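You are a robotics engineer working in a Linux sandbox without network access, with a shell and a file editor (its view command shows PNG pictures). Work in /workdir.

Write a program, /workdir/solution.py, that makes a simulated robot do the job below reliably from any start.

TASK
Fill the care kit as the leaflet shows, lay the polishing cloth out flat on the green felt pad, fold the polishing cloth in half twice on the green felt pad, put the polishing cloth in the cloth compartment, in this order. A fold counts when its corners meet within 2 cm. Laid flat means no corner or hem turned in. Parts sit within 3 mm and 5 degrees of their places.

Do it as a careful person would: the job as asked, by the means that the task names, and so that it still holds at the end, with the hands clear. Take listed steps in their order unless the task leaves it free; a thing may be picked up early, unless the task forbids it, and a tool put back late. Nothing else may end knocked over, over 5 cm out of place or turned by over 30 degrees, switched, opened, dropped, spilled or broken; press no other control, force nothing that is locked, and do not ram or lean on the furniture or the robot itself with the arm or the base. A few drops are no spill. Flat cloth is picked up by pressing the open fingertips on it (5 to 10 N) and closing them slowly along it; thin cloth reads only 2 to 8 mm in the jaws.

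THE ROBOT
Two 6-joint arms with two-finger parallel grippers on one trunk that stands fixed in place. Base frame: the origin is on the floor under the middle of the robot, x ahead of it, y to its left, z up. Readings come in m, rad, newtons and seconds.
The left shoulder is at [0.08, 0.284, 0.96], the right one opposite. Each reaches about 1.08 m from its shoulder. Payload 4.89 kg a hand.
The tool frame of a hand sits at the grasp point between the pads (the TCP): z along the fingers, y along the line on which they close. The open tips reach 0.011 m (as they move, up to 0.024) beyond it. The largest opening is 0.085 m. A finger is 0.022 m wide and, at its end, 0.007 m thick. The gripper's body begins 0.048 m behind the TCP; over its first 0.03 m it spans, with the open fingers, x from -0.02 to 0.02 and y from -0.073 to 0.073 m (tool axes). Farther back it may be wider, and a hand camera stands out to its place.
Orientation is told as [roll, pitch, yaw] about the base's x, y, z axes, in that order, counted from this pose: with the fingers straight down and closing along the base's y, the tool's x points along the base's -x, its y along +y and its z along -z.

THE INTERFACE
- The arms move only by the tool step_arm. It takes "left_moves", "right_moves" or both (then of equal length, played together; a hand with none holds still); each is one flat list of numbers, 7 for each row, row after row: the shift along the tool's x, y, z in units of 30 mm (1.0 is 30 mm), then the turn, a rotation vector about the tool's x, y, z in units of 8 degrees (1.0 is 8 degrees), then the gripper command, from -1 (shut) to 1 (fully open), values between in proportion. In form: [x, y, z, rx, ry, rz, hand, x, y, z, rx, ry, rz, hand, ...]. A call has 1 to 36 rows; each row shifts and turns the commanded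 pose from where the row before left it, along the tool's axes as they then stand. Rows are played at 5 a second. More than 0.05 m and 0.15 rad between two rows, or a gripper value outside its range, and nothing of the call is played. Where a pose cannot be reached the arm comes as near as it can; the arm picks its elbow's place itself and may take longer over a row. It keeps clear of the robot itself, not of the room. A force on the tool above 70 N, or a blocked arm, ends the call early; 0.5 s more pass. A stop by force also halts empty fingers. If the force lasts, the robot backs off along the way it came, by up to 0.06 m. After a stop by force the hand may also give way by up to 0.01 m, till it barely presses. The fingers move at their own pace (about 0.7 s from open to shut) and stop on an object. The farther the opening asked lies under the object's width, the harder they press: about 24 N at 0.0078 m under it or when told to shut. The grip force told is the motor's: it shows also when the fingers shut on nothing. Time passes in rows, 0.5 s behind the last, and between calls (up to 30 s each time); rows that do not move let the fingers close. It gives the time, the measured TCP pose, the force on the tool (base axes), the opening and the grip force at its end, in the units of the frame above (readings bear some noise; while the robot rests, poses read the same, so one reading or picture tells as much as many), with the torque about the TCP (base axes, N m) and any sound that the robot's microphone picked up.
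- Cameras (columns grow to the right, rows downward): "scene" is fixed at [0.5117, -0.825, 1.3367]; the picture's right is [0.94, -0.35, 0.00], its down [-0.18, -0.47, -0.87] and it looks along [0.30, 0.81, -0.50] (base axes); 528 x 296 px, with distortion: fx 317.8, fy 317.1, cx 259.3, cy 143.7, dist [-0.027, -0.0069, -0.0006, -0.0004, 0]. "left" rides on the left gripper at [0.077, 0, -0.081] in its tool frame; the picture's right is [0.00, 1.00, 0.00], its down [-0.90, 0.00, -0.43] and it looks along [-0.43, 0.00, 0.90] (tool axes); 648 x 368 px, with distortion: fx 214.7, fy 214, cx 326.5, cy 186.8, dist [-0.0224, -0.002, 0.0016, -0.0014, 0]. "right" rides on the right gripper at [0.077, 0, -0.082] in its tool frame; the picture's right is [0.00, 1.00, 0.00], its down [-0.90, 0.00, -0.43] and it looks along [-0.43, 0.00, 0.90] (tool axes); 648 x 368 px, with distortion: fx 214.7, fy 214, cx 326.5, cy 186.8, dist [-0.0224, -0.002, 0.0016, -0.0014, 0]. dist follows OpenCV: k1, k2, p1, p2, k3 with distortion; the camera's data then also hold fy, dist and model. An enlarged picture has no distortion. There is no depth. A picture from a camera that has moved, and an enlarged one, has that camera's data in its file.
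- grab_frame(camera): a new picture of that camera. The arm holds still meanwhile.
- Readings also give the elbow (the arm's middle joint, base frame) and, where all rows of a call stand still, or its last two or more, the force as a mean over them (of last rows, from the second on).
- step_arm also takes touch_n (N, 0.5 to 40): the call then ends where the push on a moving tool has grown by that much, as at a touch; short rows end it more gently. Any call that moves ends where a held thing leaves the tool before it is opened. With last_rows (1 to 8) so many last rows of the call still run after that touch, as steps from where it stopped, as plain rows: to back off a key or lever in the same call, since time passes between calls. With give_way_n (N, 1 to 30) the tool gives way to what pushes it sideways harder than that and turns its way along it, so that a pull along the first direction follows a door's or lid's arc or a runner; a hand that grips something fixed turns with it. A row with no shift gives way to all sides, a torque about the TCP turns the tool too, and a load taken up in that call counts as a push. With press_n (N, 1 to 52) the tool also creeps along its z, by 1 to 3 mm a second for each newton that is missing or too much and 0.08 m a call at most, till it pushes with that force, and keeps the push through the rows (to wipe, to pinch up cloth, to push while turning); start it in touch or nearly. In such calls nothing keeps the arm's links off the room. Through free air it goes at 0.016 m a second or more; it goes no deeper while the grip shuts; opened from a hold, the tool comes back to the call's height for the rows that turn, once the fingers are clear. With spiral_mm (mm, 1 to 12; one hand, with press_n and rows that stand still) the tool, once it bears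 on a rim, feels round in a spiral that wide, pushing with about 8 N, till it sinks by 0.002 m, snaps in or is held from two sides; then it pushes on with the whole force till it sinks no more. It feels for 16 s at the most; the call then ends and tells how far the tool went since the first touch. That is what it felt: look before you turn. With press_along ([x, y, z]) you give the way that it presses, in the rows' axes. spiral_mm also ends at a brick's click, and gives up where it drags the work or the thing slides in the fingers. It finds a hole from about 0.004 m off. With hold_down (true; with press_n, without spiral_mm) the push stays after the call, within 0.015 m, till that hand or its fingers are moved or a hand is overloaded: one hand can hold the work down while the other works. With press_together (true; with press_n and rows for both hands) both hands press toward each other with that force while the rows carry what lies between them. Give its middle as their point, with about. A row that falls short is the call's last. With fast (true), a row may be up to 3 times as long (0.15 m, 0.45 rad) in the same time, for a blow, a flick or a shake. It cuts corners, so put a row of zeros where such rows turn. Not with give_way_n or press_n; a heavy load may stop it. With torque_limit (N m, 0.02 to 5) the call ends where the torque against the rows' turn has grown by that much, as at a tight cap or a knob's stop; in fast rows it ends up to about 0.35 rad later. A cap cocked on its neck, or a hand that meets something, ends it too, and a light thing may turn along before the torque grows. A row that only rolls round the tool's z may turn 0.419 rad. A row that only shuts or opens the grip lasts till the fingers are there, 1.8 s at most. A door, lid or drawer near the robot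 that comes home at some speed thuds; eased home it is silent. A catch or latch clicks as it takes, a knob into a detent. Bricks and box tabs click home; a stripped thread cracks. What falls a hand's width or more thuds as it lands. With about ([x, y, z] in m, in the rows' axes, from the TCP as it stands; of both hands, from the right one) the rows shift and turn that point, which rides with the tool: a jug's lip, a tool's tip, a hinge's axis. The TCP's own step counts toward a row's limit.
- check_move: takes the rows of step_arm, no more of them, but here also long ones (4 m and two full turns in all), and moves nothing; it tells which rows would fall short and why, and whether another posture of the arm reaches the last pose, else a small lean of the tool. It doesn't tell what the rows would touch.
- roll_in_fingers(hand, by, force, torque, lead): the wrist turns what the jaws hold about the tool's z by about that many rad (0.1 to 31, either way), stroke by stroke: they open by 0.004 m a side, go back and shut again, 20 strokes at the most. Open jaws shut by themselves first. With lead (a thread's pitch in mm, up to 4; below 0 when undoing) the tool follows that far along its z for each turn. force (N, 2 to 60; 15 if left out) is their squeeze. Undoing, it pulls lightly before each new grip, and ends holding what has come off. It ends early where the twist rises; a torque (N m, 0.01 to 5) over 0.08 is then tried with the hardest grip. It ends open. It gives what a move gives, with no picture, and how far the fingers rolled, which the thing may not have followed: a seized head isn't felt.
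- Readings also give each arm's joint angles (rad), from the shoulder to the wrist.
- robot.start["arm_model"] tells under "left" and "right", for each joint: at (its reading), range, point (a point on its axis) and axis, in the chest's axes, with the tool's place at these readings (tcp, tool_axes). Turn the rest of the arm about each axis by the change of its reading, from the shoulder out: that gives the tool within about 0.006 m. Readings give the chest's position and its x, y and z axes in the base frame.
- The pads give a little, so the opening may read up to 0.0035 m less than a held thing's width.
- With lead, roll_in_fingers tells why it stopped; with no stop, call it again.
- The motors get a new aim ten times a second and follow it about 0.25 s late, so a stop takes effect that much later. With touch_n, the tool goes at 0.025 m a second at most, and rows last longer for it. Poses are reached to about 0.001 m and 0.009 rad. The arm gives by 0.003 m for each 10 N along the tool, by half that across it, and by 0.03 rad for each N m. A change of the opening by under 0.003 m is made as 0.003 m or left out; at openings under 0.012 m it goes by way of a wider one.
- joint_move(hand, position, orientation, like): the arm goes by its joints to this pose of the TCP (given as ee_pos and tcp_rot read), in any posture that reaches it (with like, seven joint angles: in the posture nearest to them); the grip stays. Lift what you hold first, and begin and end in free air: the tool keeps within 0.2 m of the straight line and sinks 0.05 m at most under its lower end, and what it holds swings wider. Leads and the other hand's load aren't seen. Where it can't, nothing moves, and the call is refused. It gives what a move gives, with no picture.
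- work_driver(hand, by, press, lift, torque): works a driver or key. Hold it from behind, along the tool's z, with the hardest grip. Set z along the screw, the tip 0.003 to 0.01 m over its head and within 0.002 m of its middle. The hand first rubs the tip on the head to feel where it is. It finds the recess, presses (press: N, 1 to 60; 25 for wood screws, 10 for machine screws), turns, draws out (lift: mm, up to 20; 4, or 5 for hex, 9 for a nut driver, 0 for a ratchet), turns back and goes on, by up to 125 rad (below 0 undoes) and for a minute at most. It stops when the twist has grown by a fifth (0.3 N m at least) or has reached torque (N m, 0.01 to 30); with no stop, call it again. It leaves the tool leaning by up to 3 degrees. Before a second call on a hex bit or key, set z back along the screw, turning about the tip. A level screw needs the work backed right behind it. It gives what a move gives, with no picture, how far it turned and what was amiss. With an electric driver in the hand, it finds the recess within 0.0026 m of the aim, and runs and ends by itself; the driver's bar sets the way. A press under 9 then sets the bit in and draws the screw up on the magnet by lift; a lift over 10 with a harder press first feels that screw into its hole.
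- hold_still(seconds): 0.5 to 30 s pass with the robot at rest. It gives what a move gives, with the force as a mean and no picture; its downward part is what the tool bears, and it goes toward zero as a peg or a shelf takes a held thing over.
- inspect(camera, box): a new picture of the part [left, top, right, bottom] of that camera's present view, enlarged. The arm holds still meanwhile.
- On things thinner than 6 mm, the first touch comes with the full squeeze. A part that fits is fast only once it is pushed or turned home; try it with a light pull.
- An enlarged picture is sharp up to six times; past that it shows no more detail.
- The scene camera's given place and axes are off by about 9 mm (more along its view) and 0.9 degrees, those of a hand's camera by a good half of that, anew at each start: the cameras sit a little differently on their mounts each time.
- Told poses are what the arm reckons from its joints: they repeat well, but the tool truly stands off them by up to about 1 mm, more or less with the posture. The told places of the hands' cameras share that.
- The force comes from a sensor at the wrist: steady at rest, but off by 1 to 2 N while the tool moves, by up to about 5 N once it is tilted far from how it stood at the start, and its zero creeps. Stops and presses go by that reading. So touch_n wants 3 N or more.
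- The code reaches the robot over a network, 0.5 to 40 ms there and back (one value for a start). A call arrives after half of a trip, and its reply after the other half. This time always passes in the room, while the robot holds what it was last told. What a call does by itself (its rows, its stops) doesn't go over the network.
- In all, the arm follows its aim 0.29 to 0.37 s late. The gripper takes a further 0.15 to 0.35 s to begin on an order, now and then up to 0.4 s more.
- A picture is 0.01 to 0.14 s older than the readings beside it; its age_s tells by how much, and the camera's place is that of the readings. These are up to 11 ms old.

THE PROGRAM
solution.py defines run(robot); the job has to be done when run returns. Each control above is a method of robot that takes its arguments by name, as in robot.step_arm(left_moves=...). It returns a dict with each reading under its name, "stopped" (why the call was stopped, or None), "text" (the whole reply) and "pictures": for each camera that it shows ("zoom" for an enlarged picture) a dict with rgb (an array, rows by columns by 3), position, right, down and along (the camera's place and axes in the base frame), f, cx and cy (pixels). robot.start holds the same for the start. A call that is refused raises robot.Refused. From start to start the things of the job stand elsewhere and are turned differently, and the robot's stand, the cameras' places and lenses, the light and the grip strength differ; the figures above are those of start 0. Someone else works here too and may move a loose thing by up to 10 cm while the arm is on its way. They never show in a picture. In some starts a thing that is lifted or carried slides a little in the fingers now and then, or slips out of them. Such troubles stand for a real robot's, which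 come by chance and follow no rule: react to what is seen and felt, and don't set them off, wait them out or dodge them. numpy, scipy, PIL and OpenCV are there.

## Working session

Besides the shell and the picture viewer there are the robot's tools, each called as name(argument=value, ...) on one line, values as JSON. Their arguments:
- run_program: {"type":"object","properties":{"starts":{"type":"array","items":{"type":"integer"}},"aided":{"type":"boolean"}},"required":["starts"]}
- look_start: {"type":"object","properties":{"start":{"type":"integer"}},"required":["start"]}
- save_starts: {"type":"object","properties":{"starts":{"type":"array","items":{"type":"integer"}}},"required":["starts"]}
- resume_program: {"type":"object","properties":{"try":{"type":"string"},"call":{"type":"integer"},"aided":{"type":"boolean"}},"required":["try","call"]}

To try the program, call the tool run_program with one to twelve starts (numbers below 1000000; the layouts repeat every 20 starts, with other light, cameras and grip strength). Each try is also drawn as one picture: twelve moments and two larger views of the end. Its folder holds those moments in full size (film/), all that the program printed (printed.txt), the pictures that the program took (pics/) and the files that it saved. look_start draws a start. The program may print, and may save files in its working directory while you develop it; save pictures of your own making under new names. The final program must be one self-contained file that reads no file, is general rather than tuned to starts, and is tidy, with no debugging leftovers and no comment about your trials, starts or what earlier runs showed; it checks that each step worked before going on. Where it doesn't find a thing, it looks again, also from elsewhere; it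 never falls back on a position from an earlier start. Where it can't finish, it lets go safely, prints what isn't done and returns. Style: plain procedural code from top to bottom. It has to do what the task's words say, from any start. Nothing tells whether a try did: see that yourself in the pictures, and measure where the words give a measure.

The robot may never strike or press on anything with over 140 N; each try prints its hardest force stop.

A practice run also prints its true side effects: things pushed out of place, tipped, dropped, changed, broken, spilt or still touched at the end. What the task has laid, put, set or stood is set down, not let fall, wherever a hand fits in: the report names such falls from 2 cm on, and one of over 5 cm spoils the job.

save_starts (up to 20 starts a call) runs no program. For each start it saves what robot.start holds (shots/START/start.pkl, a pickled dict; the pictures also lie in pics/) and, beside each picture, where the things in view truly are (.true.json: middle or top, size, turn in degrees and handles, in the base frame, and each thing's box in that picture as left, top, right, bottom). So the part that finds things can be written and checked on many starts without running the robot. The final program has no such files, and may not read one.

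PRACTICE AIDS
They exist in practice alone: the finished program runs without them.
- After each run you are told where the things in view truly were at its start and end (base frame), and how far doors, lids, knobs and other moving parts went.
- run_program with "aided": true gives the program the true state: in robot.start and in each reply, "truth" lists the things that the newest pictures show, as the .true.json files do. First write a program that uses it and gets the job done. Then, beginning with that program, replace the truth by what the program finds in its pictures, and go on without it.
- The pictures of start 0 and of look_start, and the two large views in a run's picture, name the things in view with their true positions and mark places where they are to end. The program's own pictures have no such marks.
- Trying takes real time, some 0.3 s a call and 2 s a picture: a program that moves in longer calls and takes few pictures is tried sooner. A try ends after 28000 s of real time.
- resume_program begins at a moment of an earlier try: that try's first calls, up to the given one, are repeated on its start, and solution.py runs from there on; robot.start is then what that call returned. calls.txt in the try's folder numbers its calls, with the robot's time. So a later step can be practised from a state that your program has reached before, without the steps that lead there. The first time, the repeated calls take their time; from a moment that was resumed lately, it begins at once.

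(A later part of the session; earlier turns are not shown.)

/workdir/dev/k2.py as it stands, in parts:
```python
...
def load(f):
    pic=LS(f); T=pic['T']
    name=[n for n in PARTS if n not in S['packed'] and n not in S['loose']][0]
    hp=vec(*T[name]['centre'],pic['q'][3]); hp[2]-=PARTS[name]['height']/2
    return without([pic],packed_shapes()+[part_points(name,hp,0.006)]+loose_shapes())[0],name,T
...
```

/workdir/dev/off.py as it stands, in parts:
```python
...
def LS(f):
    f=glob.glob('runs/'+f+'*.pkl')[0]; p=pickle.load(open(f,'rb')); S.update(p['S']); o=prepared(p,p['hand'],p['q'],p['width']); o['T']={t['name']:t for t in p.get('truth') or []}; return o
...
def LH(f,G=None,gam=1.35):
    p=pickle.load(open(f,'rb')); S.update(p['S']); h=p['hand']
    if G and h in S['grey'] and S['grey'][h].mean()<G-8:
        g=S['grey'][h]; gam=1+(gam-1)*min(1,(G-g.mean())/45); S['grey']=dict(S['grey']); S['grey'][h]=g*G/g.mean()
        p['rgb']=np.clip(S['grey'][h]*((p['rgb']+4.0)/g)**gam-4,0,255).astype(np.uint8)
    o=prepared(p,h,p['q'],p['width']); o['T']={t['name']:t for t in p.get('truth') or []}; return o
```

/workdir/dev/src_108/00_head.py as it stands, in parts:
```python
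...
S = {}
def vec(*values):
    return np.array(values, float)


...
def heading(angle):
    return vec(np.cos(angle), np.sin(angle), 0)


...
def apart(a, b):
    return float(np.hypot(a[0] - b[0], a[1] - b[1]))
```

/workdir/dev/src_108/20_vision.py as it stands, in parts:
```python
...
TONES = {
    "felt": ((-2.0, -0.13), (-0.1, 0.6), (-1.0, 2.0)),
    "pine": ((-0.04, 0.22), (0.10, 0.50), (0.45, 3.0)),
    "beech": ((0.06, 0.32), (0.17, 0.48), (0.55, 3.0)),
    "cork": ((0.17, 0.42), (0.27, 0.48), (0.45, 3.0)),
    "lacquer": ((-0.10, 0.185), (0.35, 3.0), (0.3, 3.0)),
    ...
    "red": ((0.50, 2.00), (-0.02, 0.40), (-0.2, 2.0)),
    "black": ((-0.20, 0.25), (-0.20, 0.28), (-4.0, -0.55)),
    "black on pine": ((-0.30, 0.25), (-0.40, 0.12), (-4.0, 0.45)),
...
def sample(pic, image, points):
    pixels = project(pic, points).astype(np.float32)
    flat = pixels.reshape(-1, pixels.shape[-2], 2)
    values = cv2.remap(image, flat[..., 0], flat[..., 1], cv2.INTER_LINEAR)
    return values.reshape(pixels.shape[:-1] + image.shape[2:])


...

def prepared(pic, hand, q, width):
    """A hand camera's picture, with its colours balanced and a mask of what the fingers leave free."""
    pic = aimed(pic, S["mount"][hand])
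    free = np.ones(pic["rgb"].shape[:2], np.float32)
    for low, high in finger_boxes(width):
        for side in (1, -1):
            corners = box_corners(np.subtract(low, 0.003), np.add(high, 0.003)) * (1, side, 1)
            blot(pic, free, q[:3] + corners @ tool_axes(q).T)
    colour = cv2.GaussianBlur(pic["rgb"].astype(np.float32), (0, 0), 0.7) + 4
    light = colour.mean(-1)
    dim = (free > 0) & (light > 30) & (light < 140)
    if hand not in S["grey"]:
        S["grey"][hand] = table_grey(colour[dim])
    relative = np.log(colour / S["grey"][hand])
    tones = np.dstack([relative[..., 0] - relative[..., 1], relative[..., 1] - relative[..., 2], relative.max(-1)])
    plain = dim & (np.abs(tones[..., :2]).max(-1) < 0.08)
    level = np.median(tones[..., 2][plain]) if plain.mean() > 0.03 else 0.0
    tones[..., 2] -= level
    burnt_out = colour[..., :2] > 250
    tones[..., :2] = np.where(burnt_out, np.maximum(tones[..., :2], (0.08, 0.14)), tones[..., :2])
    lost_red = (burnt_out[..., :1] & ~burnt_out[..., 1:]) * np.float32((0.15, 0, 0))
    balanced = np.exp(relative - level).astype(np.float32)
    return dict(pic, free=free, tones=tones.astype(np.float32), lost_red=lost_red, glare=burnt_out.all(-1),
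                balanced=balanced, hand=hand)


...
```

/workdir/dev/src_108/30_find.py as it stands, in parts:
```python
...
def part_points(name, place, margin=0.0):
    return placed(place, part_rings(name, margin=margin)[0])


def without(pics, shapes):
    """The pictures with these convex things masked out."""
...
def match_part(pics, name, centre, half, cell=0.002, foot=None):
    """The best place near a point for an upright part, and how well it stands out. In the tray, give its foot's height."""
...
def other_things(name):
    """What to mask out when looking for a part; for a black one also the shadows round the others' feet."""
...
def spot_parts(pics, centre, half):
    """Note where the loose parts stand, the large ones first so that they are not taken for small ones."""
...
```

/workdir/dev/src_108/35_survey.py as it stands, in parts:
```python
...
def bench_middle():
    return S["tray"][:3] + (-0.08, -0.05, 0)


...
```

```bash
cd /workdir && cp solution.py dev/last_wrapped.py; grep -n "black\|left the tool\|TOUCH\|passed" runs/108_start311/log.txt | cut -c1-220 | head -40; ls runs/108_start311/*.pkl | xargs -n1 basename | tr '\n' ' '
```

```text
40:   tray True [0.8621, -0.1698, 0.7405, -0.007] [('wax tin', [0.918, -0.241, 0.809], -44.0), ('black wax stick', [0.728, -0.326, 0.771], -25.0), ('care kit tray', [0.862, -0.17, 0.757], -90.0)]
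56:   tray True [0.8625, -0.1703, 0.7405, -0.0071] [('cork block', [0.832, -0.238, 0.861], -90.0), ('black wax stick', [0.728, -0.326, 0.771], -25.0), ('care kit tray', [0.862, -0.17, 0.757], -90.0)]
72:   tray True [0.8628, -0.1678, 0.7405, -0.0088] [('wax brush', [0.92, -0.307, 0.825], -134.0), ('black wax stick', [0.728, -0.326, 0.771], -25.0), ('care kit tray', [0.862, -0.169, 0.757], -90.0)]
89:   tray True [0.8628, -0.168, 0.7405, -0.0068] [('oil bottle', [0.865, -0.304, 0.845], -56.0), ('black wax stick', [0.728, -0.326, 0.771], -25.0), ('care kit tray', [0.862, -0.169, 0.757], -90.0)]
105:   tray True [0.8619, -0.1676, 0.7405, -0.0001] [('red wax stick', [0.785, -0.319, 0.829], -123.0), ('black wax stick', [0.734, -0.286, 0.749], -23.0), ('care kit tray', [0.862, -0.169, 0.757], -90.0)]
121:   tray True [0.8624, -0.1684, 0.7405, -0.0048] [('yellow wax stick', [0.785, -0.279, 0.829], -45.0), ('black wax stick', [0.701, -0.272, 0.749], -23.0), ('care kit tray', [0.862, -0.169, 0.757], -90.0)]
139:   ! lying black wax stick [0.702, -0.271, 0.741, 1.168] 0.0 [0.701, -0.272, 0.749]
142:   ! lying black wax stick [0.702, -0.271, 0.741, 1.168] 0.0 [0.701, -0.272, 0.749]
145:   ! lying black wax stick [0.974, -0.364, 0.741, 3.203] 0.0 [0.701, -0.272, 0.749]
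148:   tray True [0.863, -0.168, 0.7405, -0.0079] [('black wax stick', [0.701, -0.272, 0.749], -23.0), ('care kit tray', [0.862, -0.169, 0.757], -90.0)]
151:   tray True [0.8625, -0.1684, 0.7405, -0.0089] [('black wax stick', [0.701, -0.272, 0.749], -23.0), ('care kit tray', [0.862, -0.169, 0.757], -90.0)]
152:   ! on tray black wax stick False [0.701, -0.272, 0.749]
165:   ! lying black wax stick [0.702, -0.271, 0.741, 1.166] 0.0 [0.701, -0.272, 0.749]
168:   ! lying black wax stick [0.702, -0.271, 0.741, 1.169] 0.0 [0.701, -0.272, 0.749]
171:   ! lying black wax stick [0.953, -0.368, 0.741, 6.351] 0.0 [0.701, -0.272, 0.749]
174:   tray True [0.8631, -0.1681, 0.7405, -0.0078] [('black wax stick', [0.701, -0.272, 0.749], -23.0), ('care kit tray', [0.862, -0.169, 0.757], -90.0)]
177:   tray True [0.8622, -0.1681, 0.7405, -0.0083] [('black wax stick', [0.701, -0.272, 0.749], -23.0), ('care kit tray', [0.862, -0.169, 0.757], -90.0)]
178:   ! on tray black wax stick False [0.701, -0.272, 0.749]
191:   ! lying black wax stick [0.702, -0.271, 0.741, 1.168] 0.0 [0.701, -0.272, 0.749]
194:   ! lying black wax stick [0.701, -0.271, 0.741, 1.166] 0.0 [0.701, -0.272, 0.749]
197:   ! lying black wax stick [0.625, 0.281, 0.744, 0.002] 0.0 [0.701, -0.272, 0.749]
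200:   tray True [0.8632, -0.1681, 0.7405, -0.0084] [('black wax stick', [0.701, -0.272, 0.749], -23.0), ('care kit tray', [0.862, -0.169, 0.757], -90.0)]
203:   tray True [0.8627, -0.1684, 0.7405, -0.0087] [('black wax stick', [0.701, -0.272, 0.749], -23.0), ('care kit tray', [0.862, -0.169, 0.757], -90.0)]
204:   ! on tray black wax stick False [0.701, -0.272, 0.749]
217:   ! lying black wax stick [0.902, -0.2, 0.741, 0.0] 0.0 [0.701, -0.272, 0.749]
220:   ! lying black wax stick [1.002, -0.126, 0.741, 4.479] 0.0 [0.701, -0.272, 0.749]
223:   ! lying black wax stick [0.701, -0.271, 0.741, 1.164] 0.0 [0.701, -0.272, 0.749]
226:   tray True [0.8629, -0.1681, 0.7405, -0.0084] [('black wax stick', [0.701, -0.272, 0.749], -23.0), ('care kit tray', [0.862, -0.169, 0.757], -90.0)]
229:   tray True [0.8627, -0.1685, 0.7405, -0.0093] [('black wax stick', [0.701, -0.272, 0.749], -23.0), ('care kit tray', [0.862, -0.169, 0.757], -90.0)]
230:   ! on tray black wax stick False [0.701, -0.272, 0.749]
243:   ! lying black wax stick [0.702, -0.271, 0.741, 1.166] 0.0 [0.701, -0.272, 0.749]
246:   ! lying black wax stick [0.703, -0.272, 0.741, 1.208] 0.0 [0.701, -0.272, 0.749]
249:   ! lying black wax stick [0.968, -0.362, 0.741, 3.359] 0.0 [0.701, -0.272, 0.749]
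252:   tray True [0.863, -0.168, 0.7405, -0.0079] [('black wax stick', [0.701, -0.272, 0.749], -23.0), ('care kit tray', [0.862, -0.169, 0.757], -90.0)]
255:   tray True [0.8626, -0.1685, 0.7405, -0.0088] [('black wax stick', [0.701, -0.272, 0.749], -23.0), ('care kit tray', [0.862, -0.169, 0.757], -90.0)]
256:   ! on tray black wax stick False [0.701, -0.272, 0.749]
269:   ! lying black wax stick [0.702, -0.271, 0.741, 1.165] 0.0 [0.701, -0.272, 0.749]
272:   ! lying black wax stick [0.703, -0.272, 0.741, 1.21] 0.0 [0.701, -0.272, 0.749]
275:   ! lying black wax stick [0.926, -0.355, 0.741, 5.555] 0.0 [0.701, -0.272, 0.749]
278:   tray True [0.8631, -0.1684, 0.7405, -0.008] [('black wax stick', [0.701, -0.272, 0.749], -23.0), ('care kit tray', [0.862, -0.169, 0.757], -90.0)]
001_survey.pkl 002_sight_tray.pkl 003_survey.pkl 004_survey.pkl 005_survey.pkl 006_survey.pkl 007_survey.pkl 008_survey.pkl 009_overview.pkl 010_overview.pkl 011_overview.pkl 012_pick_part.pkl 013_pack_part.pkl 014_pick_part.pkl 015_pack_part.pkl 016_pick_part.pkl 017_pack_part.pkl 018_pick_part.pkl 019_pack_part.pkl 020_pick_part.pkl 021_pack_part.pkl 022_pick_part.pkl 023_pack_part.pkl 024_sight_tray.pkl 025_overview.pkl 026_overview.pkl 027_overview.pkl 028_sight_lying.pkl 029_sight_lying.pkl 030_sight_lying.pkl 031_look_down.pkl 032_look_down.pkl 033_sight_tray.pkl 034_overview.pkl 035_overview.pkl 036_overview.pkl 037_sight_lying.pkl 038_sight_lying.pkl 039_sight_lying.pkl 040_look_down.pkl 041_look_down.pkl 042_sight_tray.pkl 043_overview.pkl 044_overview.pkl 045_overview.pkl 046_sight_lying.pkl 047_sight_lying.pkl 048_sight_lying.pkl 049_look_down.pkl 050_look_down.pkl 051_sight_tray.pkl 052_overview.pkl 053_overview.pkl 054_overview.pkl 055_sight_lying.pkl 056_sight_lying.pkl 057_sight_lying.pkl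 058_look_down.pkl 059_look_down.pkl 060_sight_tray.pkl 061_overview.pkl 062_overview.pkl 063_overview.pkl 064_sight_lying.pkl 065_sight_lying.pkl 066_sight_lying.pkl 067_look_down.pkl 068_look_down.pkl 069_sight_tray.pkl 070_overview.pkl 071_overview.pkl 072_overview.pkl 073_sight_lying.pkl 074_sight_lying.pkl 075_sight_lying.pkl 076_look_down.pkl 077_look_down.pkl 
```

```bash
cd /workdir && ls runs/108_start339/*.pkl | xargs -n1 basename | tr '\n' ' '; grep -n "STATE\|   =\|pinch" runs/108_start339/log.txt | cut -c1-200 | tail -50
```

```text
001_survey.pkl 002_sight_tray.pkl 003_survey.pkl 004_survey.pkl 005_survey.pkl 006_survey.pkl 007_survey.pkl 008_survey.pkl 009_overview.pkl 010_overview.pkl 011_overview.pkl 012_pick_part.pkl 013_pack_part.pkl 014_pick_part.pkl 015_pack_part.pkl 016_pick_part.pkl 017_pick_part.pkl 018_pack_part.pkl 019_pick_part.pkl 020_pack_part.pkl 021_pick_part.pkl 022_pack_part.pkl 023_pick_part.pkl 024_pack_part.pkl 025_pick_part.pkl 026_pack_part.pkl 027_look_down.pkl 028_sight_cloth.pkl 029_look_down.pkl 030_wing_spans.pkl 031_look_down.pkl 032_look_down.pkl 033_look_down.pkl 034_look_down.pkl 035_far_hem.pkl 036_far_hem.pkl 037_look_down.pkl 038_far_hem.pkl 039_look_down.pkl 040_look_down.pkl 041_overhang_at.pkl 042_overhang_at.pkl 043_look_down.pkl 22:STATE survey 17
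152:STATE kit 114
153:   = kit 198 probes 1111111 worst 2
197:STATE flat 149
198:   = flat True draws 1 strokes 3 ((0.753, 0.98), [290, 290, 294, 296, 411, 416])
199:#150 t=291.6 pinch_middles/pinch l q=[0.9894, 0.1527, 0.7545, -0.0358, 0.2386, -0.0154] F=[-0.4, -0.7, 0.7] w=0.0413  
200:#150 t=291.6 pinch_middles/pinch r q=[0.7284, 0.1658, 0.7533, -0.0319, 0.099, -0.0012] F=[0.4, -0.1, 0.0] w=0.0417  
201:#151 t=293.2 pinch_middles/pinch l q=[0.9903, 0.1537, 0.7458, -0.037, 0.2388, -0.0088] F=[-0.9, 0.0, 2.0] w=0.0413 stopped in row 5 (left hand): the force on the tool changed by as much as was ask
202:#152 t=294.8 pinch_middles/pinch r q=[0.7289, 0.1659, 0.7439, -0.0319, 0.099, -0.0002] F=[-0.2, 0.0, 0.8] w=0.0417 stopped in row 5 (right hand): the force on the tool changed by as much as was as
203:#153 t=299.2 pinch_middles/pinch l q=[0.9904, 0.1529, 0.7473, -0.0362, 0.2388, -0.0106] F=[-1.1, -0.1, 8.8] w=0.002  
204:#153 t=299.2 pinch_middles/pinch r q=[0.7277, 0.1665, 0.7455, -0.0328, 0.104, -0.0004] F=[-0.1, 1.3, 7.6] w=0.002  
205:#154 t=300.5 pinch_middles/pinch l q=[0.9903, 0.1539, 0.7625, -0.028, 0.2389, -0.0067] F=[-0.9, -1.4, 0.1] w=0.0016  
206:#154 t=300.5 pinch_middles/pinch r q=[0.7284, 0.164, 0.7605, -0.0312, 0.0958, -0.008] F=[-0.3, -0.4, -0.4] w=0.002  
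207:#155 t=301.6 pinch_middles/pinch l q=[0.9904, 0.1528, 0.7498, -0.037, 0.2388, -0.0088] F=[0.0, -0.5, 0.8] w=0.0016  
208:#155 t=301.6 pinch_middles/pinch r q=[0.7277, 0.1658, 0.7489, -0.0312, 0.0958, -0.008] F=[-0.2, -0.4, 0.2] w=0.002  
211:#157 t=305.0 pinch/let_go l q=[0.9865, 0.1531, 0.8457, -0.037, 0.2408, -0.0089] F=[-0.1, 0.0, 0.4] w=0.03  
212:#157 t=305.0 pinch/let_go r q=[0.7253, 0.1654, 0.8436, -0.026, 0.096, -0.0025] F=[0.2, -0.5, 0.0] w=0.03  
213:   = pinch False [0.03, 0.03]
241:STATE flat 180
242:   = flat True draws 1 strokes 7 ((0.753, 1.0), [291, 292, 293, 295, 413, 416])
243:#181 t=348.3 pinch_middles/pinch l q=[0.993, 0.1493, 0.754, -0.049, 0.2387, -0.0117] F=[-0.6, -0.5, 0.9] w=0.0413  
244:#181 t=348.3 pinch_middles/pinch r q=[0.7277, 0.1661, 0.7524, -0.0489, 0.099, -0.0028] F=[0.1, -0.6, 0.1] w=0.0413  
245:#182 t=349.9 pinch_middles/pinch l q=[0.994, 0.1506, 0.7457, -0.049, 0.2387, -0.0117] F=[-1.1, -0.4, 1.7] w=0.0413 stopped in row 5 (left hand): the force on the tool changed by as much as was ask
246:#183 t=351.5 pinch_middles/pinch r q=[0.7279, 0.1663, 0.7438, -0.0489, 0.099, -0.0028] F=[-0.3, -0.3, 1.3] w=0.0413 stopped in row 5 (right hand): the force on the tool changed by as much as was a
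247:#184 t=355.5 pinch_middles/pinch l q=[0.994, 0.1493, 0.7473, -0.0405, 0.2456, -0.0139] F=[-0.6, -1.6, 7.4] w=0.002  
248:#184 t=355.5 pinch_middles/pinch r q=[0.7277, 0.1655, 0.7455, -0.0491, 0.1018, -0.007] F=[-1.6, -2.8, 8.8] w=0.002  
249:#185 t=356.8 pinch_middles/pinch l q=[0.994, 0.1519, 0.7623, -0.0504, 0.2369, -0.007] F=[0.1, -1.0, -0.5] w=0.002  
250:#185 t=356.8 pinch_middles/pinch r q=[0.7277, 0.1666, 0.7605, -0.049, 0.1019, -0.005] F=[0.4, -0.6, -0.2] w=0.002  
251:   = pinch True [0.002, 0.002]
274:STATE strip 197
275:   = strip True [0.27, 0.152] 0.974 (0.758, [[-1, 13, 4], [-3, 13, 6], [-293, -1, -16], 'max', 15])
280:   = hem True [0.002, 0.002]
299:STATE packet 210
300:   = packet True [0.156, 0.159] 0.897 (0.763, [[-1, 12, 0], [-3, 8, -1], [3, 8, 2], 'max', 18])
314:   = slid -0.02 [[-1, 11, 1], [25, -14, 0], [-16, 20, 0], 'max', 43]
324:   = slid 0.016 [[-2, 10, 1], [35, -22, 0], [-22, 24, 0], 'max', 57]
331:   = crease True 0.0027
340:   = end False [[10, 14, -2], [-42, -26, 0], [30, 19, -2], 'max', 68]
```

```bash
cd /workdir && sed -n 84,122p runs/108_start311/log.txt | cut -c1-210; python3 dev/mp.py 3 520 '108_start311/0{11,18,19,20,21,28}*' 2>&1 | tail -2; cat dev/mp.py
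```

```text
#64 t=106.8 pick_part/settle r q=[0.6919, -0.1462, 0.7798, 0.003, 0.002, 0.002] F=[0.0, 0.3, -0.2] w=0.0545  
#65 t=108.4 pick_part/set_grip r q=[0.6919, -0.1465, 0.7799, 0.003, 0.0, 0.0] F=[0.0, 0.5, 0.0] w=0.0333  
#66 t=109.9 carry_part/<genexpr> r q=[0.6922, -0.1467, 0.8404, 0.003, 0.0, 0.0] F=[-0.3, -0.4, -0.7] w=0.0333  
#67 t=112.2 carry_part/<genexpr> r q=[0.8654, -0.3034, 0.8395, -0.005, -0.004, 0.0] F=[-0.5, 0.2, -0.8] w=0.0333  
#68 PIC 019_pack_part right
   tray True [0.8628, -0.168, 0.7405, -0.0068] [('oil bottle', [0.865, -0.304, 0.845], -56.0), ('black wax stick', [0.728, -0.326, 0.771], -25.0), ('care kit tray', [0.862, -0.169, 0.757], -90.0)]
   held oil bottle [-0.4, -0.6, -1.1] -56.0
#69 t=113.2 seat_part/lower_onto r q=[0.8661, -0.3028, 0.839, -0.014, -0.004, -0.0009] F=[0.1, 0.3, -0.9] w=0.0333  
#70 t=117.8 seat_part/lower_onto r q=[0.8666, -0.3026, 0.7858, -0.005, 0.004, 0.005] F=[-0.5, 0.0, 0.6] w=0.0333 stopped in row 19 (right hand): the force on the tool changed by as much as was asked; the 
#71 t=119.1 pack_part/set_grip r q=[0.8666, -0.3026, 0.7858, -0.005, 0.004, 0.005] F=[-0.1, -0.1, -0.1] w=0.0393  
#72 t=120.1 find_and_pack/rise r q=[0.8659, -0.3027, 0.8581, -0.005, 0.004, 0.005] F=[0.0, -0.2, -0.8] w=0.0393  
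   plan {'turn': 0.0, 'along': 0.0, 'width': 0.018, 'lean': 0.0, 'end': 0.0, 'start': 0.0, 'open': 0.038, 'room': 0.006}
#73 t=122.2 pack_part/pick_part r q=[0.6381, -0.3523, 0.8585, 0.002, 0.002, -0.004] F=[-0.1, 0.2, -0.1] w=0.0393  
#74 PIC 020_pick_part right
   fit red wax stick [0.6373, -0.3489, 0.7405, 0.0] 1.0 err [1.3, 0.1] [0.636, -0.349, 0.771]
#75 t=123.4 pack_part/pick_part r q=[0.6377, -0.3488, 0.8148, -0.005, -0.003, -0.005] F=[-0.3, -0.1, 0.6] w=0.0393  
#76 t=125.9 pack_part/pick_part r q=[0.6377, -0.349, 0.7746, 0.004, 0.003, 0.002] F=[0.0, -0.1, 0.4] w=0.0393  
#77 t=127.5 pick_part/set_grip r q=[0.6378, -0.349, 0.7744, 0.004, 0.003, 0.002] F=[-0.3, 0.2, 0.2] w=0.0175  
#78 t=128.8 carry_part/<genexpr> r q=[0.6377, -0.3491, 0.8319, 0.004, 0.003, 0.002] F=[0.1, -0.1, -0.7] w=0.0175  
#79 t=130.7 carry_part/<genexpr> r q=[0.7862, -0.3187, 0.8328, -0.005, 0.0, 0.0] F=[-0.5, -0.3, -0.5] w=0.0175  
#80 PIC 021_pack_part right
   tray True [0.8619, -0.1676, 0.7405, -0.0001] [('red wax stick', [0.785, -0.319, 0.829], -123.0), ('black wax stick', [0.734, -0.286, 0.749], -23.0), ('care kit tray', [0.862, -0.169, 0.757], -90.0)]
   held red wax stick [-1.2, -0.3, -1.0] -123.0
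#81 t=131.7 seat_part/lower_onto r q=[0.7859, -0.3188, 0.8325, -0.005, 0.0, 0.0] F=[-0.6, -0.5, -0.6] w=0.0175  
#82 t=136.2 seat_part/lower_onto r q=[0.7862, -0.3189, 0.7802, -0.005, 0.0, 0.0] F=[0.1, 0.0, 1.0] w=0.0175 stopped in row 19 (right hand): the force on the tool changed by as much as was asked; the 
#83 t=137.5 pack_part/set_grip r q=[0.7862, -0.3189, 0.7802, -0.005, 0.0, 0.0] F=[-0.2, 0.1, 0.0] w=0.0238  
#84 t=138.6 find_and_pack/rise r q=[0.7859, -0.3189, 0.8581, -0.005, 0.0, 0.0] F=[-0.4, 0.2, -0.7] w=0.0238  
   plan {'turn': 0.0, 'along': 0.0, 'width': 0.018, 'lean': 0.0, 'end': 0.0, 'start': 0.0, 'open': 0.038, 'room': 0.004}
#85 t=140.6 pack_part/pick_part r q=[0.6258, -0.1513, 0.86, 0.003, 0.002, 0.0] F=[-0.3, -0.1, -0.1] w=0.0383  
#86 PIC 022_pick_part right
   fit yellow wax stick [0.6279, -0.1526, 0.7405, 0.0] 0.98 err [0.9, 0.4] [0.627, -0.153, 0.771]
#87 t=141.9 pack_part/pick_part r q=[0.6274, -0.1533, 0.8141, 0.003, -0.001, -0.0] F=[-0.1, 0.1, 0.2] w=0.0383  
#88 t=144.1 pack_part/pick_part r q=[0.6285, -0.1524, 0.7737, 0.003, -0.001, -0.0] F=[0.0, -0.1, -0.2] w=0.0383  
#89 t=145.8 pick_part/set_grip r q=[0.6285, -0.1524, 0.7738, -0.005, 0.0, 0.0] F=[-0.1, 0.2, -0.1] w=0.0182  
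#90 t=147.0 carry_part/<genexpr> r q=[0.6283, -0.1525, 0.8329, -0.005, 0.0, 0.0] F=[-0.2, 0.2, -0.6] w=0.0182  
#91 t=149.1 carry_part/<genexpr> r q=[0.787, -0.2793, 0.8313, 0.003, -0.003, 0.002] F=[-0.2, 0.5, -0.1] w=0.0182  
#92 PIC 023_pack_part right
   tray True [0.8624, -0.1684, 0.7405, -0.0048] [('yellow wax stick', [0.785, -0.279, 0.829], -45.0), ('black wax stick', [0.701, -0.272, 0.749], -23.0), ('care kit tray', [0.862, -0.169, 0.757], -90.0)]
   held yellow wax stick [-2.0, 0.3, 0.5] -45.0
           ~~~~~~~~~~~~~~~^^^^^^^^^^^^^^^^^^^^^^^^^^^^^^^^^^^^^^^
ValueError: need at least one array to concatenate
import cv2,numpy as np,sys,glob,pickle
# usage: mp.py cols width glob...   (pkl pictures, turned upright)
cols=int(sys.argv[1]); W=int(sys.argv[2]); ims=[]
for g in sys.argv[3:]:
    for f in sorted(glob.glob('runs/'+g+'.pkl')):
        im=np.ascontiguousarray(pickle.load(open(f,'rb'))['rgb'][::-1,::-1,::-1]); h,w=im.shape[:2]
        im=cv2.resize(im,(W,int(W*368/648)),interpolation=cv2.INTER_AREA); cv2.putText(im,f[5:-4].replace('_start',' '),(3,12),0,0.4,(255,0,255)); ims.append(im)
while len(ims)%cols: ims.append(ims[0]*0)
cv2.imwrite('v/a.png',np.vstack([np.hstack(ims[i:i+cols]) for i in range(0,len(ims),cols)]))
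```

```bash
cd /workdir && grep -n "spot" runs/108_start311/log.txt | head -3 | cut -c1-220; python3 dev/mp.py 2 760 '108_start311/009*' '108_start311/01[01]*' '108_start311/020*' '108_start311/021*' '108_start311/028*'; cat dev/off.py
```

```text
29:   spot {'cork block': 2, 'wax tin': 1, 'wax brush': 1, 'oil bottle': 1, 'red wax stick': 3, 'yellow wax stick': 2}
136:   spot {}
162:   spot {}
import sys,glob,pickle,os
for f in sorted(glob.glob('/workdir/src/*.py')): exec(compile(open(f).read(),f,'exec'))
np.set_printoptions(precision=4,suppress=True,linewidth=200)
S["grey"]={}; S["mount"]={h:np.zeros(6) for h in HANDS}
def L(d,n):
    p=pickle.load(open(f'{d}/{n}.pkl','rb')); return prepared(p,p['hand'],p['q'],p['width'])
def TR(d):
    s=int(d.split('start')[1])%20; import json; T={}
    for f in glob.glob(f'/workdir/shots/{s}/pics/*.true.json'): T.update({t['name']:t for t in json.load(open(f))['things']})
    for f in glob.glob(d+'/p_*.pkl'): T.update({t['name']:t for t in pickle.load(open(f,'rb'))['truth'] or []})
    return T
def show(ims,cols,W=None,out='v/a.png'):
    ims=[np.clip(i,0,255).astype(np.uint8) for i in ims]; ims=[i if i.ndim==3 else np.dstack([i]*3) for i in ims]
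    W=W or 1400//cols; H=int(W*ims[0].shape[0]/ims[0].shape[1]); ims=[cv2.resize(i,(W,H),interpolation=cv2.INTER_AREA) for i in ims]
    while len(ims)%cols: ims.append(ims[0]*0)
    cv2.imwrite(out,np.vstack([np.hstack(ims[i:i+cols]) for i in range(0,len(ims),cols)])[...,::-1])
def tv(pic,c,half,z,cell=0.001,image=None):
    return np.ascontiguousarray(sample(pic,pic['rgb'] if image is None else image,grid(c,half,z,cell))[::-1,::-1])
DS=sorted(glob.glob('runs/03[23]_start*'))
def LS(f):
    f=glob.glob('runs/'+f+'*.pkl')[0]; p=pickle.load(open(f,'rb')); S.update(p['S']); o=prepared(p,p['hand'],p['q'],p['width']); o['T']={t['name']:t for t in p.get('truth') or []}; return o
def LG(f,G=None):
    f=f if f.endswith('.pkl') else glob.glob('runs/'+f+'*.pkl')[0]; p=pickle.load(open(f,'rb')); S.update(p['S']); h=p['hand']
    if G and h in S['grey']:
        k=G/S['grey'][h].mean(); S['grey']=dict(S['grey']); S['grey'][h]=S['grey'][h]*k; p['rgb']=np.clip(p['rgb']*k,0,255).astype(np.uint8)
    o=prepared(p,h,p['q'],p['width']); o['T']={t['name']:t for t in p.get('truth') or []}; return o
def LH(f,G=None,gam=1.35):
    p=pickle.load(open(f,'rb')); S.update(p['S']); h=p['hand']
    if G and h in S['grey'] and S['grey'][h].mean()<G-8:
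        g=S['grey'][h]; gam=1+(gam-1)*min(1,(G-g.mean())/45); S['grey']=dict(S['grey']); S['grey'][h]=g*G/g.mean()
        p['rgb']=np.clip(S['grey'][h]*((p['rgb']+4.0)/g)**gam-4,0,255).astype(np.uint8)
    o=prepared(p,h,p['q'],p['width']); o['T']={t['name']:t for t in p.get('truth') or []}; return o
```

View /workdir/v/a.png

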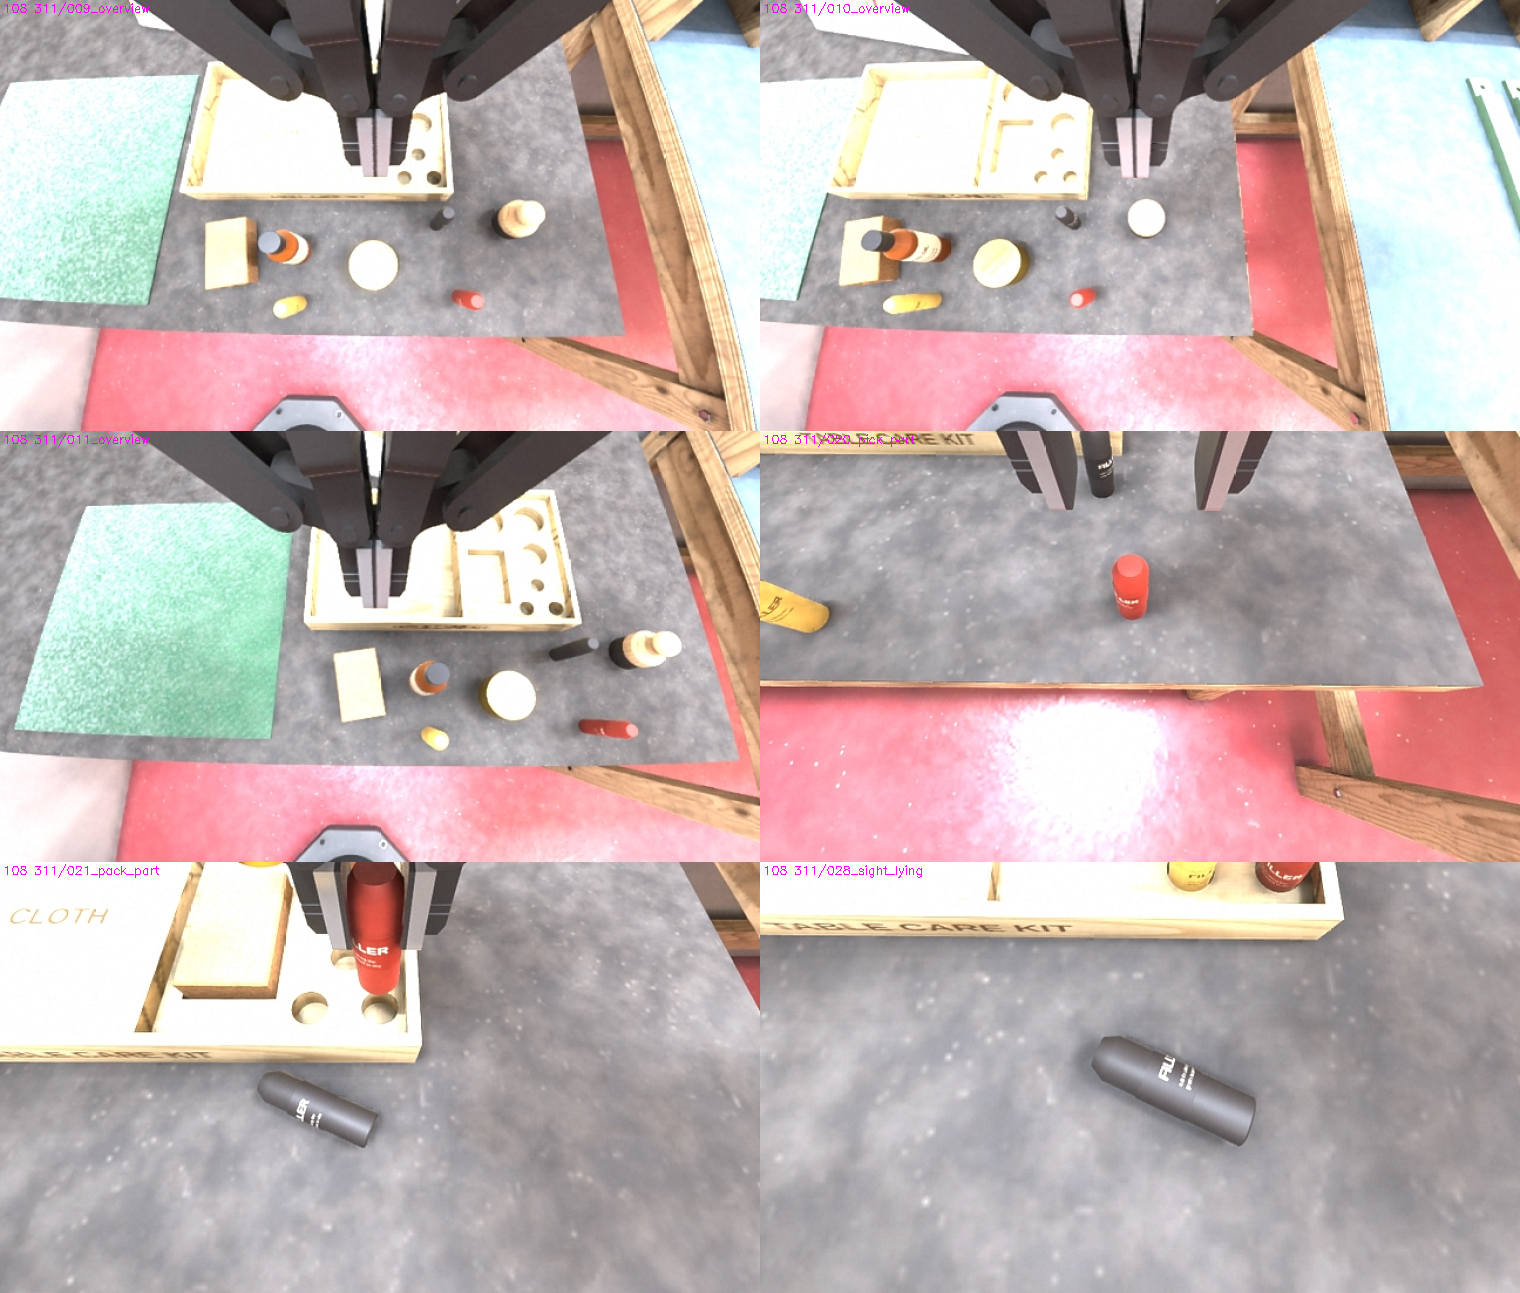

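```bash
cd /workdir && cat dev/ov.py; cat > /tmp/b.py <<'E'
exec(open('dev/off.py').read())
pics=[LS(f'108_start311/{n:03d}') for n in (9,10,11)]
spot_parts(pics,bench_middle(),0.45)
name='black wax stick'
print(match_part(without(pics,other_things(name)),name,bench_middle(),0.45))
T=pics[0]['T'][name]['centre']
for p in pics:
    pts=np.array([[T[0],T[1],0.74+z] for z in (0.01,0.02,0.03,0.04,0.05,0.06)])
    print(sample(p,p['tones'],pts[None])[0][:,2], S['grey']['right'])
p=LS('108_start311/028'); T=p['T'][name]['centre']
pts=vec(*T)+np.outer(np.linspace(-0.025,0.025,7),heading(1.168))
print(sample(p,p['tones'],pts[None])[0].T)
E
python3 /tmp/b.py
```

```text
exec(open('dev/off.py').read())
from multiprocessing import Pool
G=int(sys.argv[2]) if len(sys.argv)>2 else None
def one(d):
    fs=sorted(glob.glob(d+'/*_overview.pkl'))[:3]
    pics=[LH(f,G) for f in fs]
    T={}; [T.update(p['T']) for p in pics]
    S['end']=pickle.load(open(sorted(glob.glob(d+'/*.pkl'))[-1],'rb'))['S']['end']
    c=bench_middle(); S['loose']={}; out={}
    for name in sorted(PARTS, key=lambda name: -np.max(PARTS[name]["size"])):
        m=without(pics, other_things(name)); score,place=match_part(m,name,c,0.45)
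        other=match_part(without(m,[part_points(name,vec(*T[name]['centre'][:2],0.74,np.radians(T[name].get('yaw',0))),0.012)]),name,c,0.45)[0] if name in T else -1
        if score>LEAST_MATCH[PARTS[name]['tone']]: S['loose'][name]=place
        if name in T: out[name]=(round(apart(place,T[name]['centre'])*1000),round(score,2),round(other,2))
    return d,out
if __name__=='__main__':
    ds=[d for g in sys.argv[1].split() for d in sorted(glob.glob(f'runs/{g}_start*')) if len(glob.glob(d+'/*_overview.pkl'))>2]
    with Pool(2) as P: R=P.map(one,ds)
    for n in PARTS:
        a=np.array([o[n] for d,o in R if n in o]); bad=[(d[5:].replace('start',''),)+o[n] for d,o in R if n in o and (o[n][0]>10 or o[n][1]<LEAST_MATCH[PARTS[n]['tone']])]
        print(n,len(a),'score',np.percentile(a[:,1],[0,10,50]),'other',np.percentile(a[:,2],[50,100]),'margin',round((a[:,1]-a[:,2]).min(),2),'BAD',len(bad),bad[:5])Traceback (most recent call last):
  File "/tmp/b.py", line 3, in <module>
    spot_parts(pics,bench_middle(),0.45)
    ~~~~~~~~~~^^^^^^^^^^^^^^^^^^^^^^^^^^
  File "/workdir/src/30_find.py", line 231, in spot_parts
    score, place = match_part(without(pics, other_things(name)), name, centre, half)
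                   ~~~~~~~~~~^^^^^^^^^^^^^^^^^^^^^^^^^^^^^^^^^^^^^^^^^^^^^^^^^^^^^^^
  File "/workdir/src/30_find.py", line 177, in match_part
    allowed = (np.abs(cells[..., :2] - centre[:2]).max(-1) <= half) & on_bench(cells)
                                                                      ~~~~~~~~^^^^^^^
  File "/workdir/src/30_find.py", line 165, in on_bench
    return (x > S["edge"]) & (x < S["tray"][0] + 0.15) & (y > S["end"]) & (y < S["pad"][1] + PAD_SIZE[1] / 2)
                                                          ^^^^^^^^^^^^
TypeError: '>' not supported between instances of 'float' and 'NoneType'
```

```bash
cd /workdir && sed -i "s/^spot_parts(pics/S['end']=-0.55; spot_parts(pics/" /tmp/b.py && python3 /tmp/b.py; python3 dev/ov.py '095 103 108' | tail -3
```

```text
(0.116990827023983, array([ 0.7245, -0.318 ,  0.7405,  0.    ]))
[-0.546  -0.5084 -0.4892 -0.4611  0.1148  0.3448] [131.5768 125.1455 124.9861]
[-0.0323 -0.3564 -0.3359 -0.2619  0.2163  0.4972] [131.5768 125.1455 124.9861]
[-0.8091 -0.7756 -0.7317 -0.5962 -0.469   0.3607] [131.5768 125.1455 124.9861]
[[-0.0608 -0.0569 -0.0516 -0.0574 -0.0557 -0.0588 -0.0581]
 [-0.0673 -0.0689 -0.0676 -0.0618 -0.0613 -0.0666 -0.0592]
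 [ 0.4694  0.4758  0.3718  0.3936  0.396   0.4145  0.3695]]
red wax stick 36 score [0.3  0.48 0.68] other [0.12 0.19] margin 0.18 BAD 0 []
yellow wax stick 36 score [0.31  0.405 0.495] other [0. 0.] margin 0.31 BAD 0 []
black wax stick 36 score [0.12  0.205 0.33 ] other [0.065 0.27 ] margin 0.08 BAD 2 [('103_316', 21, 0.28, 0.06), ('108_324', 11, 0.26, 0.06)]
```

```bash
cd /workdir && for d in runs/*/; do n=$(ls $d*_overview.pkl 2>/dev/null | wc -l); [ $n -ge 3 ] && echo -n "$(basename $d | sed 's/_start/:/') "; done; echo; df -h /workdir | tail -1; nproc
```

```text
034:40 034:51 061:62 061:63 061:70 078:104 078:109 085:121 085:122 085:130 085:134 085:139 095:120 095:121 095:128 095:130 095:134 095:135 095:136 095:139 095:142 095:143 095:144 095:145 100:142 101:142 102:142 103:121 103:130 103:139 103:300 103:303 103:305 103:307 103:309 103:311 103:312 103:314 103:316 104:142 105:142 106:139 107:139 108:311 108:321 108:322 108:324 108:326 108:328 108:330 108:333 108:335 108:337 108:338 108:339 
/dev/vda        252G  7.1G   75G   9% /
2
```

```bash
cd /workdir && cat > dev/bk.py <<'E'
exec(open('dev/off.py').read())
from multiprocessing import Pool
name='black wax stick'
_like=likeness
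def variant(v):
    def like(pic,tone):
        if tone!='black': return _like(pic,tone)
        b=pic['tones'][...,2]
        if v[0]=='loc':
            if 'loc' not in pic:
                u=np.clip(b*60+128,0,255).astype(np.uint8); plain=(np.abs(pic['tones'][...,:2]).max(-1)<0.12)&(b>-0.5)&(b<0.7)&(pic['free']>0)
                w=cv2.GaussianBlur(plain.astype(np.float32),(0,0),20); pic['loc']=(cv2.GaussianBlur(np.where(plain,b,0).astype(np.float32),(0,0),20))/(w+0.02)
            b=b-pic['loc']
        low,high=np.transpose(TONES[tone]); inside=(np.minimum(pic['tones']-low,high-pic['tones'])/(0.06,0.08,0.2))[...,:2].min(-1)
        return np.clip(np.minimum(inside,(v[1]-b)/v[2])+0.5,0,1).astype(np.float32)
    return like
V=[('abs',-0.55,0.2),('abs',-0.45,0.2),('abs',-0.45,0.4),('abs',-0.35,0.3),('loc',-0.55,0.2),('loc',-0.45,0.2),('loc',-0.45,0.4),('loc',-0.35,0.3),('loc',-0.35,0.15)]
def one(d):
    global likeness
    fs=sorted(glob.glob(d+'/*_overview.pkl'))[:3]
    pics=[LH(f) for f in fs]
    T={}; [T.update(p['T']) for p in pics]
    S['end']=pickle.load(open(sorted(glob.glob(d+'/*.pkl'))[-1],'rb'))['S'].get('end') or -0.6
    c=bench_middle(); likeness=_like; S['packed']=[]; spot_parts(pics,c,0.45); S['loose'].pop(name,None)
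    m=without(pics, other_things(name)); out=[]
    m2=without(m,[part_points(name,vec(*T[name]['centre'][:2],0.74,0),0.012)])
    for v in V:
        likeness=variant(v)
        score,place=match_part(m,name,c,0.45); other=match_part(m2,name,c,0.45)[0]
        out.append((apart(place,T[name]['centre'])*1000,score,other))
    return d,out
if __name__=='__main__':
    ds=[d for g in '061 078 085 095 103 108'.split() for d in sorted(glob.glob(f'runs/{g}_start*')) if len(glob.glob(d+'/*_overview.pkl'))>2]
    with Pool(2) as P: R=P.map(one,ds)
    A=np.array([o for d,o in R])
    for k,v in enumerate(V):
        a=A[:,k]; print(v,'err',np.percentile(a[:,0],[50,90,100]).round(),'score',np.percentile(a[:,1],[0,10,50]).round(2),'other',np.percentile(a[:,2],[50,90,100]).round(2),'margin',np.sort(a[:,1]-a[:,2])[:4].round(2),'ratio',np.sort(a[:,1]/(a[:,2]+1e-3))[:3].round(2))
E
time python3 dev/bk.py
```

```text
('abs', -0.55, 0.2) err [  2.   9. 200.] score [0.09 0.2  0.32] other [0.07 0.16 0.38] margin [0.   0.   0.09 0.09] ratio [0.99 1.   1.61]
('abs', -0.45, 0.2) err [  2.  11. 200.] score [0.1  0.24 0.37] other [0.12 0.25 0.41] margin [0.   0.   0.04 0.1 ] ratio [0.99 1.   1.14]
('abs', -0.45, 0.4) err [  2.   9. 241.] score [0.14 0.24 0.36] other [0.12 0.21 0.37] margin [0.   0.   0.06 0.07] ratio [0.99 1.   1.28]
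('abs', -0.35, 0.3) err [  2.  24. 241.] score [0.23 0.28 0.41] other [0.19 0.26 0.36] margin [0.   0.02 0.03 0.05] ratio [1.   1.08 1.11]
('loc', -0.55, 0.2) err [  2.   8. 188.] score [0.09 0.19 0.31] other [0.06 0.09 0.14] margin [0.   0.08 0.09 0.11] ratio [0.99 1.92 1.97]
('loc', -0.45, 0.2) err [  2.   6. 189.] score [0.11 0.26 0.37] other [0.08 0.14 0.23] margin [0.   0.09 0.13 0.14] ratio [0.99 1.38 2.05]
('loc', -0.45, 0.4) err [  2.   7. 188.] score [0.11 0.26 0.36] other [0.08 0.14 0.21] margin [0.   0.11 0.12 0.15] ratio [0.99 1.54 1.86]
('loc', -0.35, 0.3) err [  2.   9. 188.] score [0.13 0.32 0.41] other [0.1  0.21 0.32] margin [0.   0.02 0.07 0.17] ratio [0.99 1.07 1.32]
('loc', -0.35, 0.15) err [  2.   9. 189.] score [0.13 0.33 0.42] other [0.11 0.24 0.36] margin [0.   0.   0.05 0.15] ratio [0.99 1.01 1.18]
real	3m49.115s
user	5m50.693s
sys	1m17.194s
```

```bash
cd /workdir && python3 dev/ov.py '095 103 108' > /tmp/ov_before.txt; cat dev/kb.py | head -40; python3 - <<'E'
import re
p='src/20_vision.py'; s=open(p).read()
s=s.replace('''def prepared(pic, hand, q, width):''','''def table_shade(tones, free, focal):
    """How much brighter the table is round each pixel than it is on the whole."""
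    plain = (np.abs(tones[..., :2]).max(-1) < 0.12) & (np.abs(tones[..., 2] - 0.1) < 0.6) & (free > 0)
    total, share = (ndimage.gaussian_filter(layer[::4, ::4], 0.023 * focal) for layer in (plain * tones[..., 2], plain * 1.0))
    return cv2.resize(total / (share + 0.02), plain.shape[::-1])


def prepared(pic, hand, q, width):''')
s=s.replace('''    tones[..., 2] -= level
''','''    tones[..., 2] -= level
    tones[..., 2] -= table_shade(tones, free, pic["f"])
''')
s=s.replace('(-0.20, 0.28), (-4.0, -0.55))','(-0.20, 0.28), (-4.0, -0.48))')
open(p,'w').write(s)
E
python3 dev/ov.py '095 103 108' > /tmp/ov_after.txt; cat /tmp/ov_before.txt /tmp/ov_after.txt
```

```text
exec(open('dev/off.py').read())
from multiprocessing import Pool
G=int(sys.argv[2]) if len(sys.argv)>2 else None
def one(d):
    out=[]; tag=d[5:].replace('start','')
    for f in sorted(glob.glob(d+'/*_pick_part.pkl')):
        p=LH(f,G); T=p['T']; n=next(m for m in PARTS if m not in S['packed']); S['loose']=dict(S['loose'])
        if n not in T or n not in S['loose'] or any(m in T and apart(T[m]['centre'],S['loose'][m])>0.025 for m in S['loose']): continue
        ok=parts_unmoved(p); pl,met=fit_part(without([p],loose_shapes(but=n))[0],n,S['loose'][n])
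        out.append(('pick',tag+'/'+os.path.basename(f)[:3],n,ok,round(float(met),2),round(apart(pl,T[n]['centre'])*1000,1)))
    for f in sorted(glob.glob(d+'/*_pack_part.pkl')):
        p=LH(f,G); T=p['T']; n=next(m for m in PARTS if m not in S['packed'])
        if n not in T or 'care kit tray' not in T: continue
        c=T[n]['centre']; pl=vec(c[0],c[1],c[2]-height_of(n)/2,S['tray'][3])
        m=without([p],packed_shapes()+loose_shapes()+[part_points(n,pl,0.006)]); F=lambda t:max([fit_edges(m,t,tray_model,r) for r in ((0.003,0.002),(0.008,0.004,0.002))],key=lambda f:f[1])
        place,met=F(S['tray'])
        out.append(('off',tag+'/'+os.path.basename(f)[:3],n,True,round(1-max(F(S['tray']+o)[1] for o in ((0.03,0,0,0),(0,0.03,0,0),(0,-0.02,0,0))),2),0))
        out.append(('tray',tag+'/'+os.path.basename(f)[:3],n,True,round(float(met),2),round(apart(place,T['care kit tray']['centre'])*1000,1)))
    for f in sorted(glob.glob(d+'/*_look_down.pkl')):
        p=LH(f,G)
        if p['hand']!='right' or len(S['packed'])<7: continue
        place,met=fit_edges(without([p],packed_shapes()),S['tray'],tray_model,(0.008,0.004,0.002)); S['tray']=place
        out.append(('view',tag+'/'+os.path.basename(f)[:3],'full',True,round(float(met),2),round(apart(place,p['T']['care kit tray']['centre'])*1000,1) if 'care kit tray' in p['T'] else 0))
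        if p['q'][1]<S['tray'][1]: out+=[('in',tag+'/'+os.path.basename(f)[:3],n,bool(in_pocket(p,n)),1,0) for n in PARTS]
    return out
if __name__=='__main__':
    ds=[d for g in sys.argv[1].split() for d in sorted(glob.glob(f'runs/{g}_start*'))]
    with Pool(2) as P: R=sum(P.map(one,ds),[])
    for kind,least in (('pick',0.55),('tray',0.6),('view',0.6),('off',0.4),('in',0)):
        for n in (list(PARTS) if kind in('pick','in') else [None]):
            r=[x for x in R if x[0]==kind and n in (None,x[2])]; bad=[x[1:2]+x[3:] for x in r if not x[3] or x[4]<least or x[5]>3]
            print(kind,n,len(r),*(['met',np.percentile([x[4] for x in r],[0,10,50]),'err',np.percentile([x[5] for x in r],[50,90,100])] if kind!='in' else []),'BAD',len(bad),bad[:4])
wax tin 36 score [0.6   0.655 0.82 ] other [0.2  0.42] margin 0.36 BAD 0 []
cork block 36 score [0.69  0.815 0.87 ] other [0.175 0.49 ] margin 0.2 BAD 0 []
wax brush 36 score [0.52  0.545 0.645] other [0.09 0.36] margin 0.23 BAD 0 []
oil bottle 36 score [0.34  0.38  0.455] other [0.17 0.25] margin 0.15 BAD 0 []
red wax stick 36 score [0.3  0.48 0.68] other [0.12 0.19] margin 0.18 BAD 0 []
yellow wax stick 36 score [0.31  0.405 0.495] other [0. 0.] margin 0.31 BAD 0 []
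black wax stick 36 score [0.12  0.205 0.33 ] other [0.065 0.27 ] margin 0.08 BAD 2 [('103_316', 21, 0.28, 0.06), ('108_324', 11, 0.26, 0.06)]
wax tin 36 score [0.6  0.64 0.81] other [0.195 0.42 ] margin 0.36 BAD 0 []
cork block 36 score [0.71 0.79 0.86] other [0.19 0.49] margin 0.22 BAD 0 []
wax brush 36 score [0.39  0.555 0.72 ] other [0.105 0.36 ] margin 0.03 BAD 0 []
oil bottle 36 score [0.34  0.38  0.455] other [0.155 0.24 ] margin 0.15 BAD 0 []
red wax stick 36 score [0.29  0.505 0.69 ] other [0.12 0.19] margin 0.17 BAD 1 [('103_314', 4, 0.29, 0.12)]
yellow wax stick 36 score [0.31  0.405 0.495] other [0. 0.] margin 0.31 BAD 0 []
black wax stick 36 score [0.21 0.23 0.36] other [0.07 0.16] margin 0.13 BAD 3 [('095_136', 22, 0.25, 0.07), ('103_316', 21, 0.23, 0.05), ('108_324', 13, 0.26, 0.07)]
```

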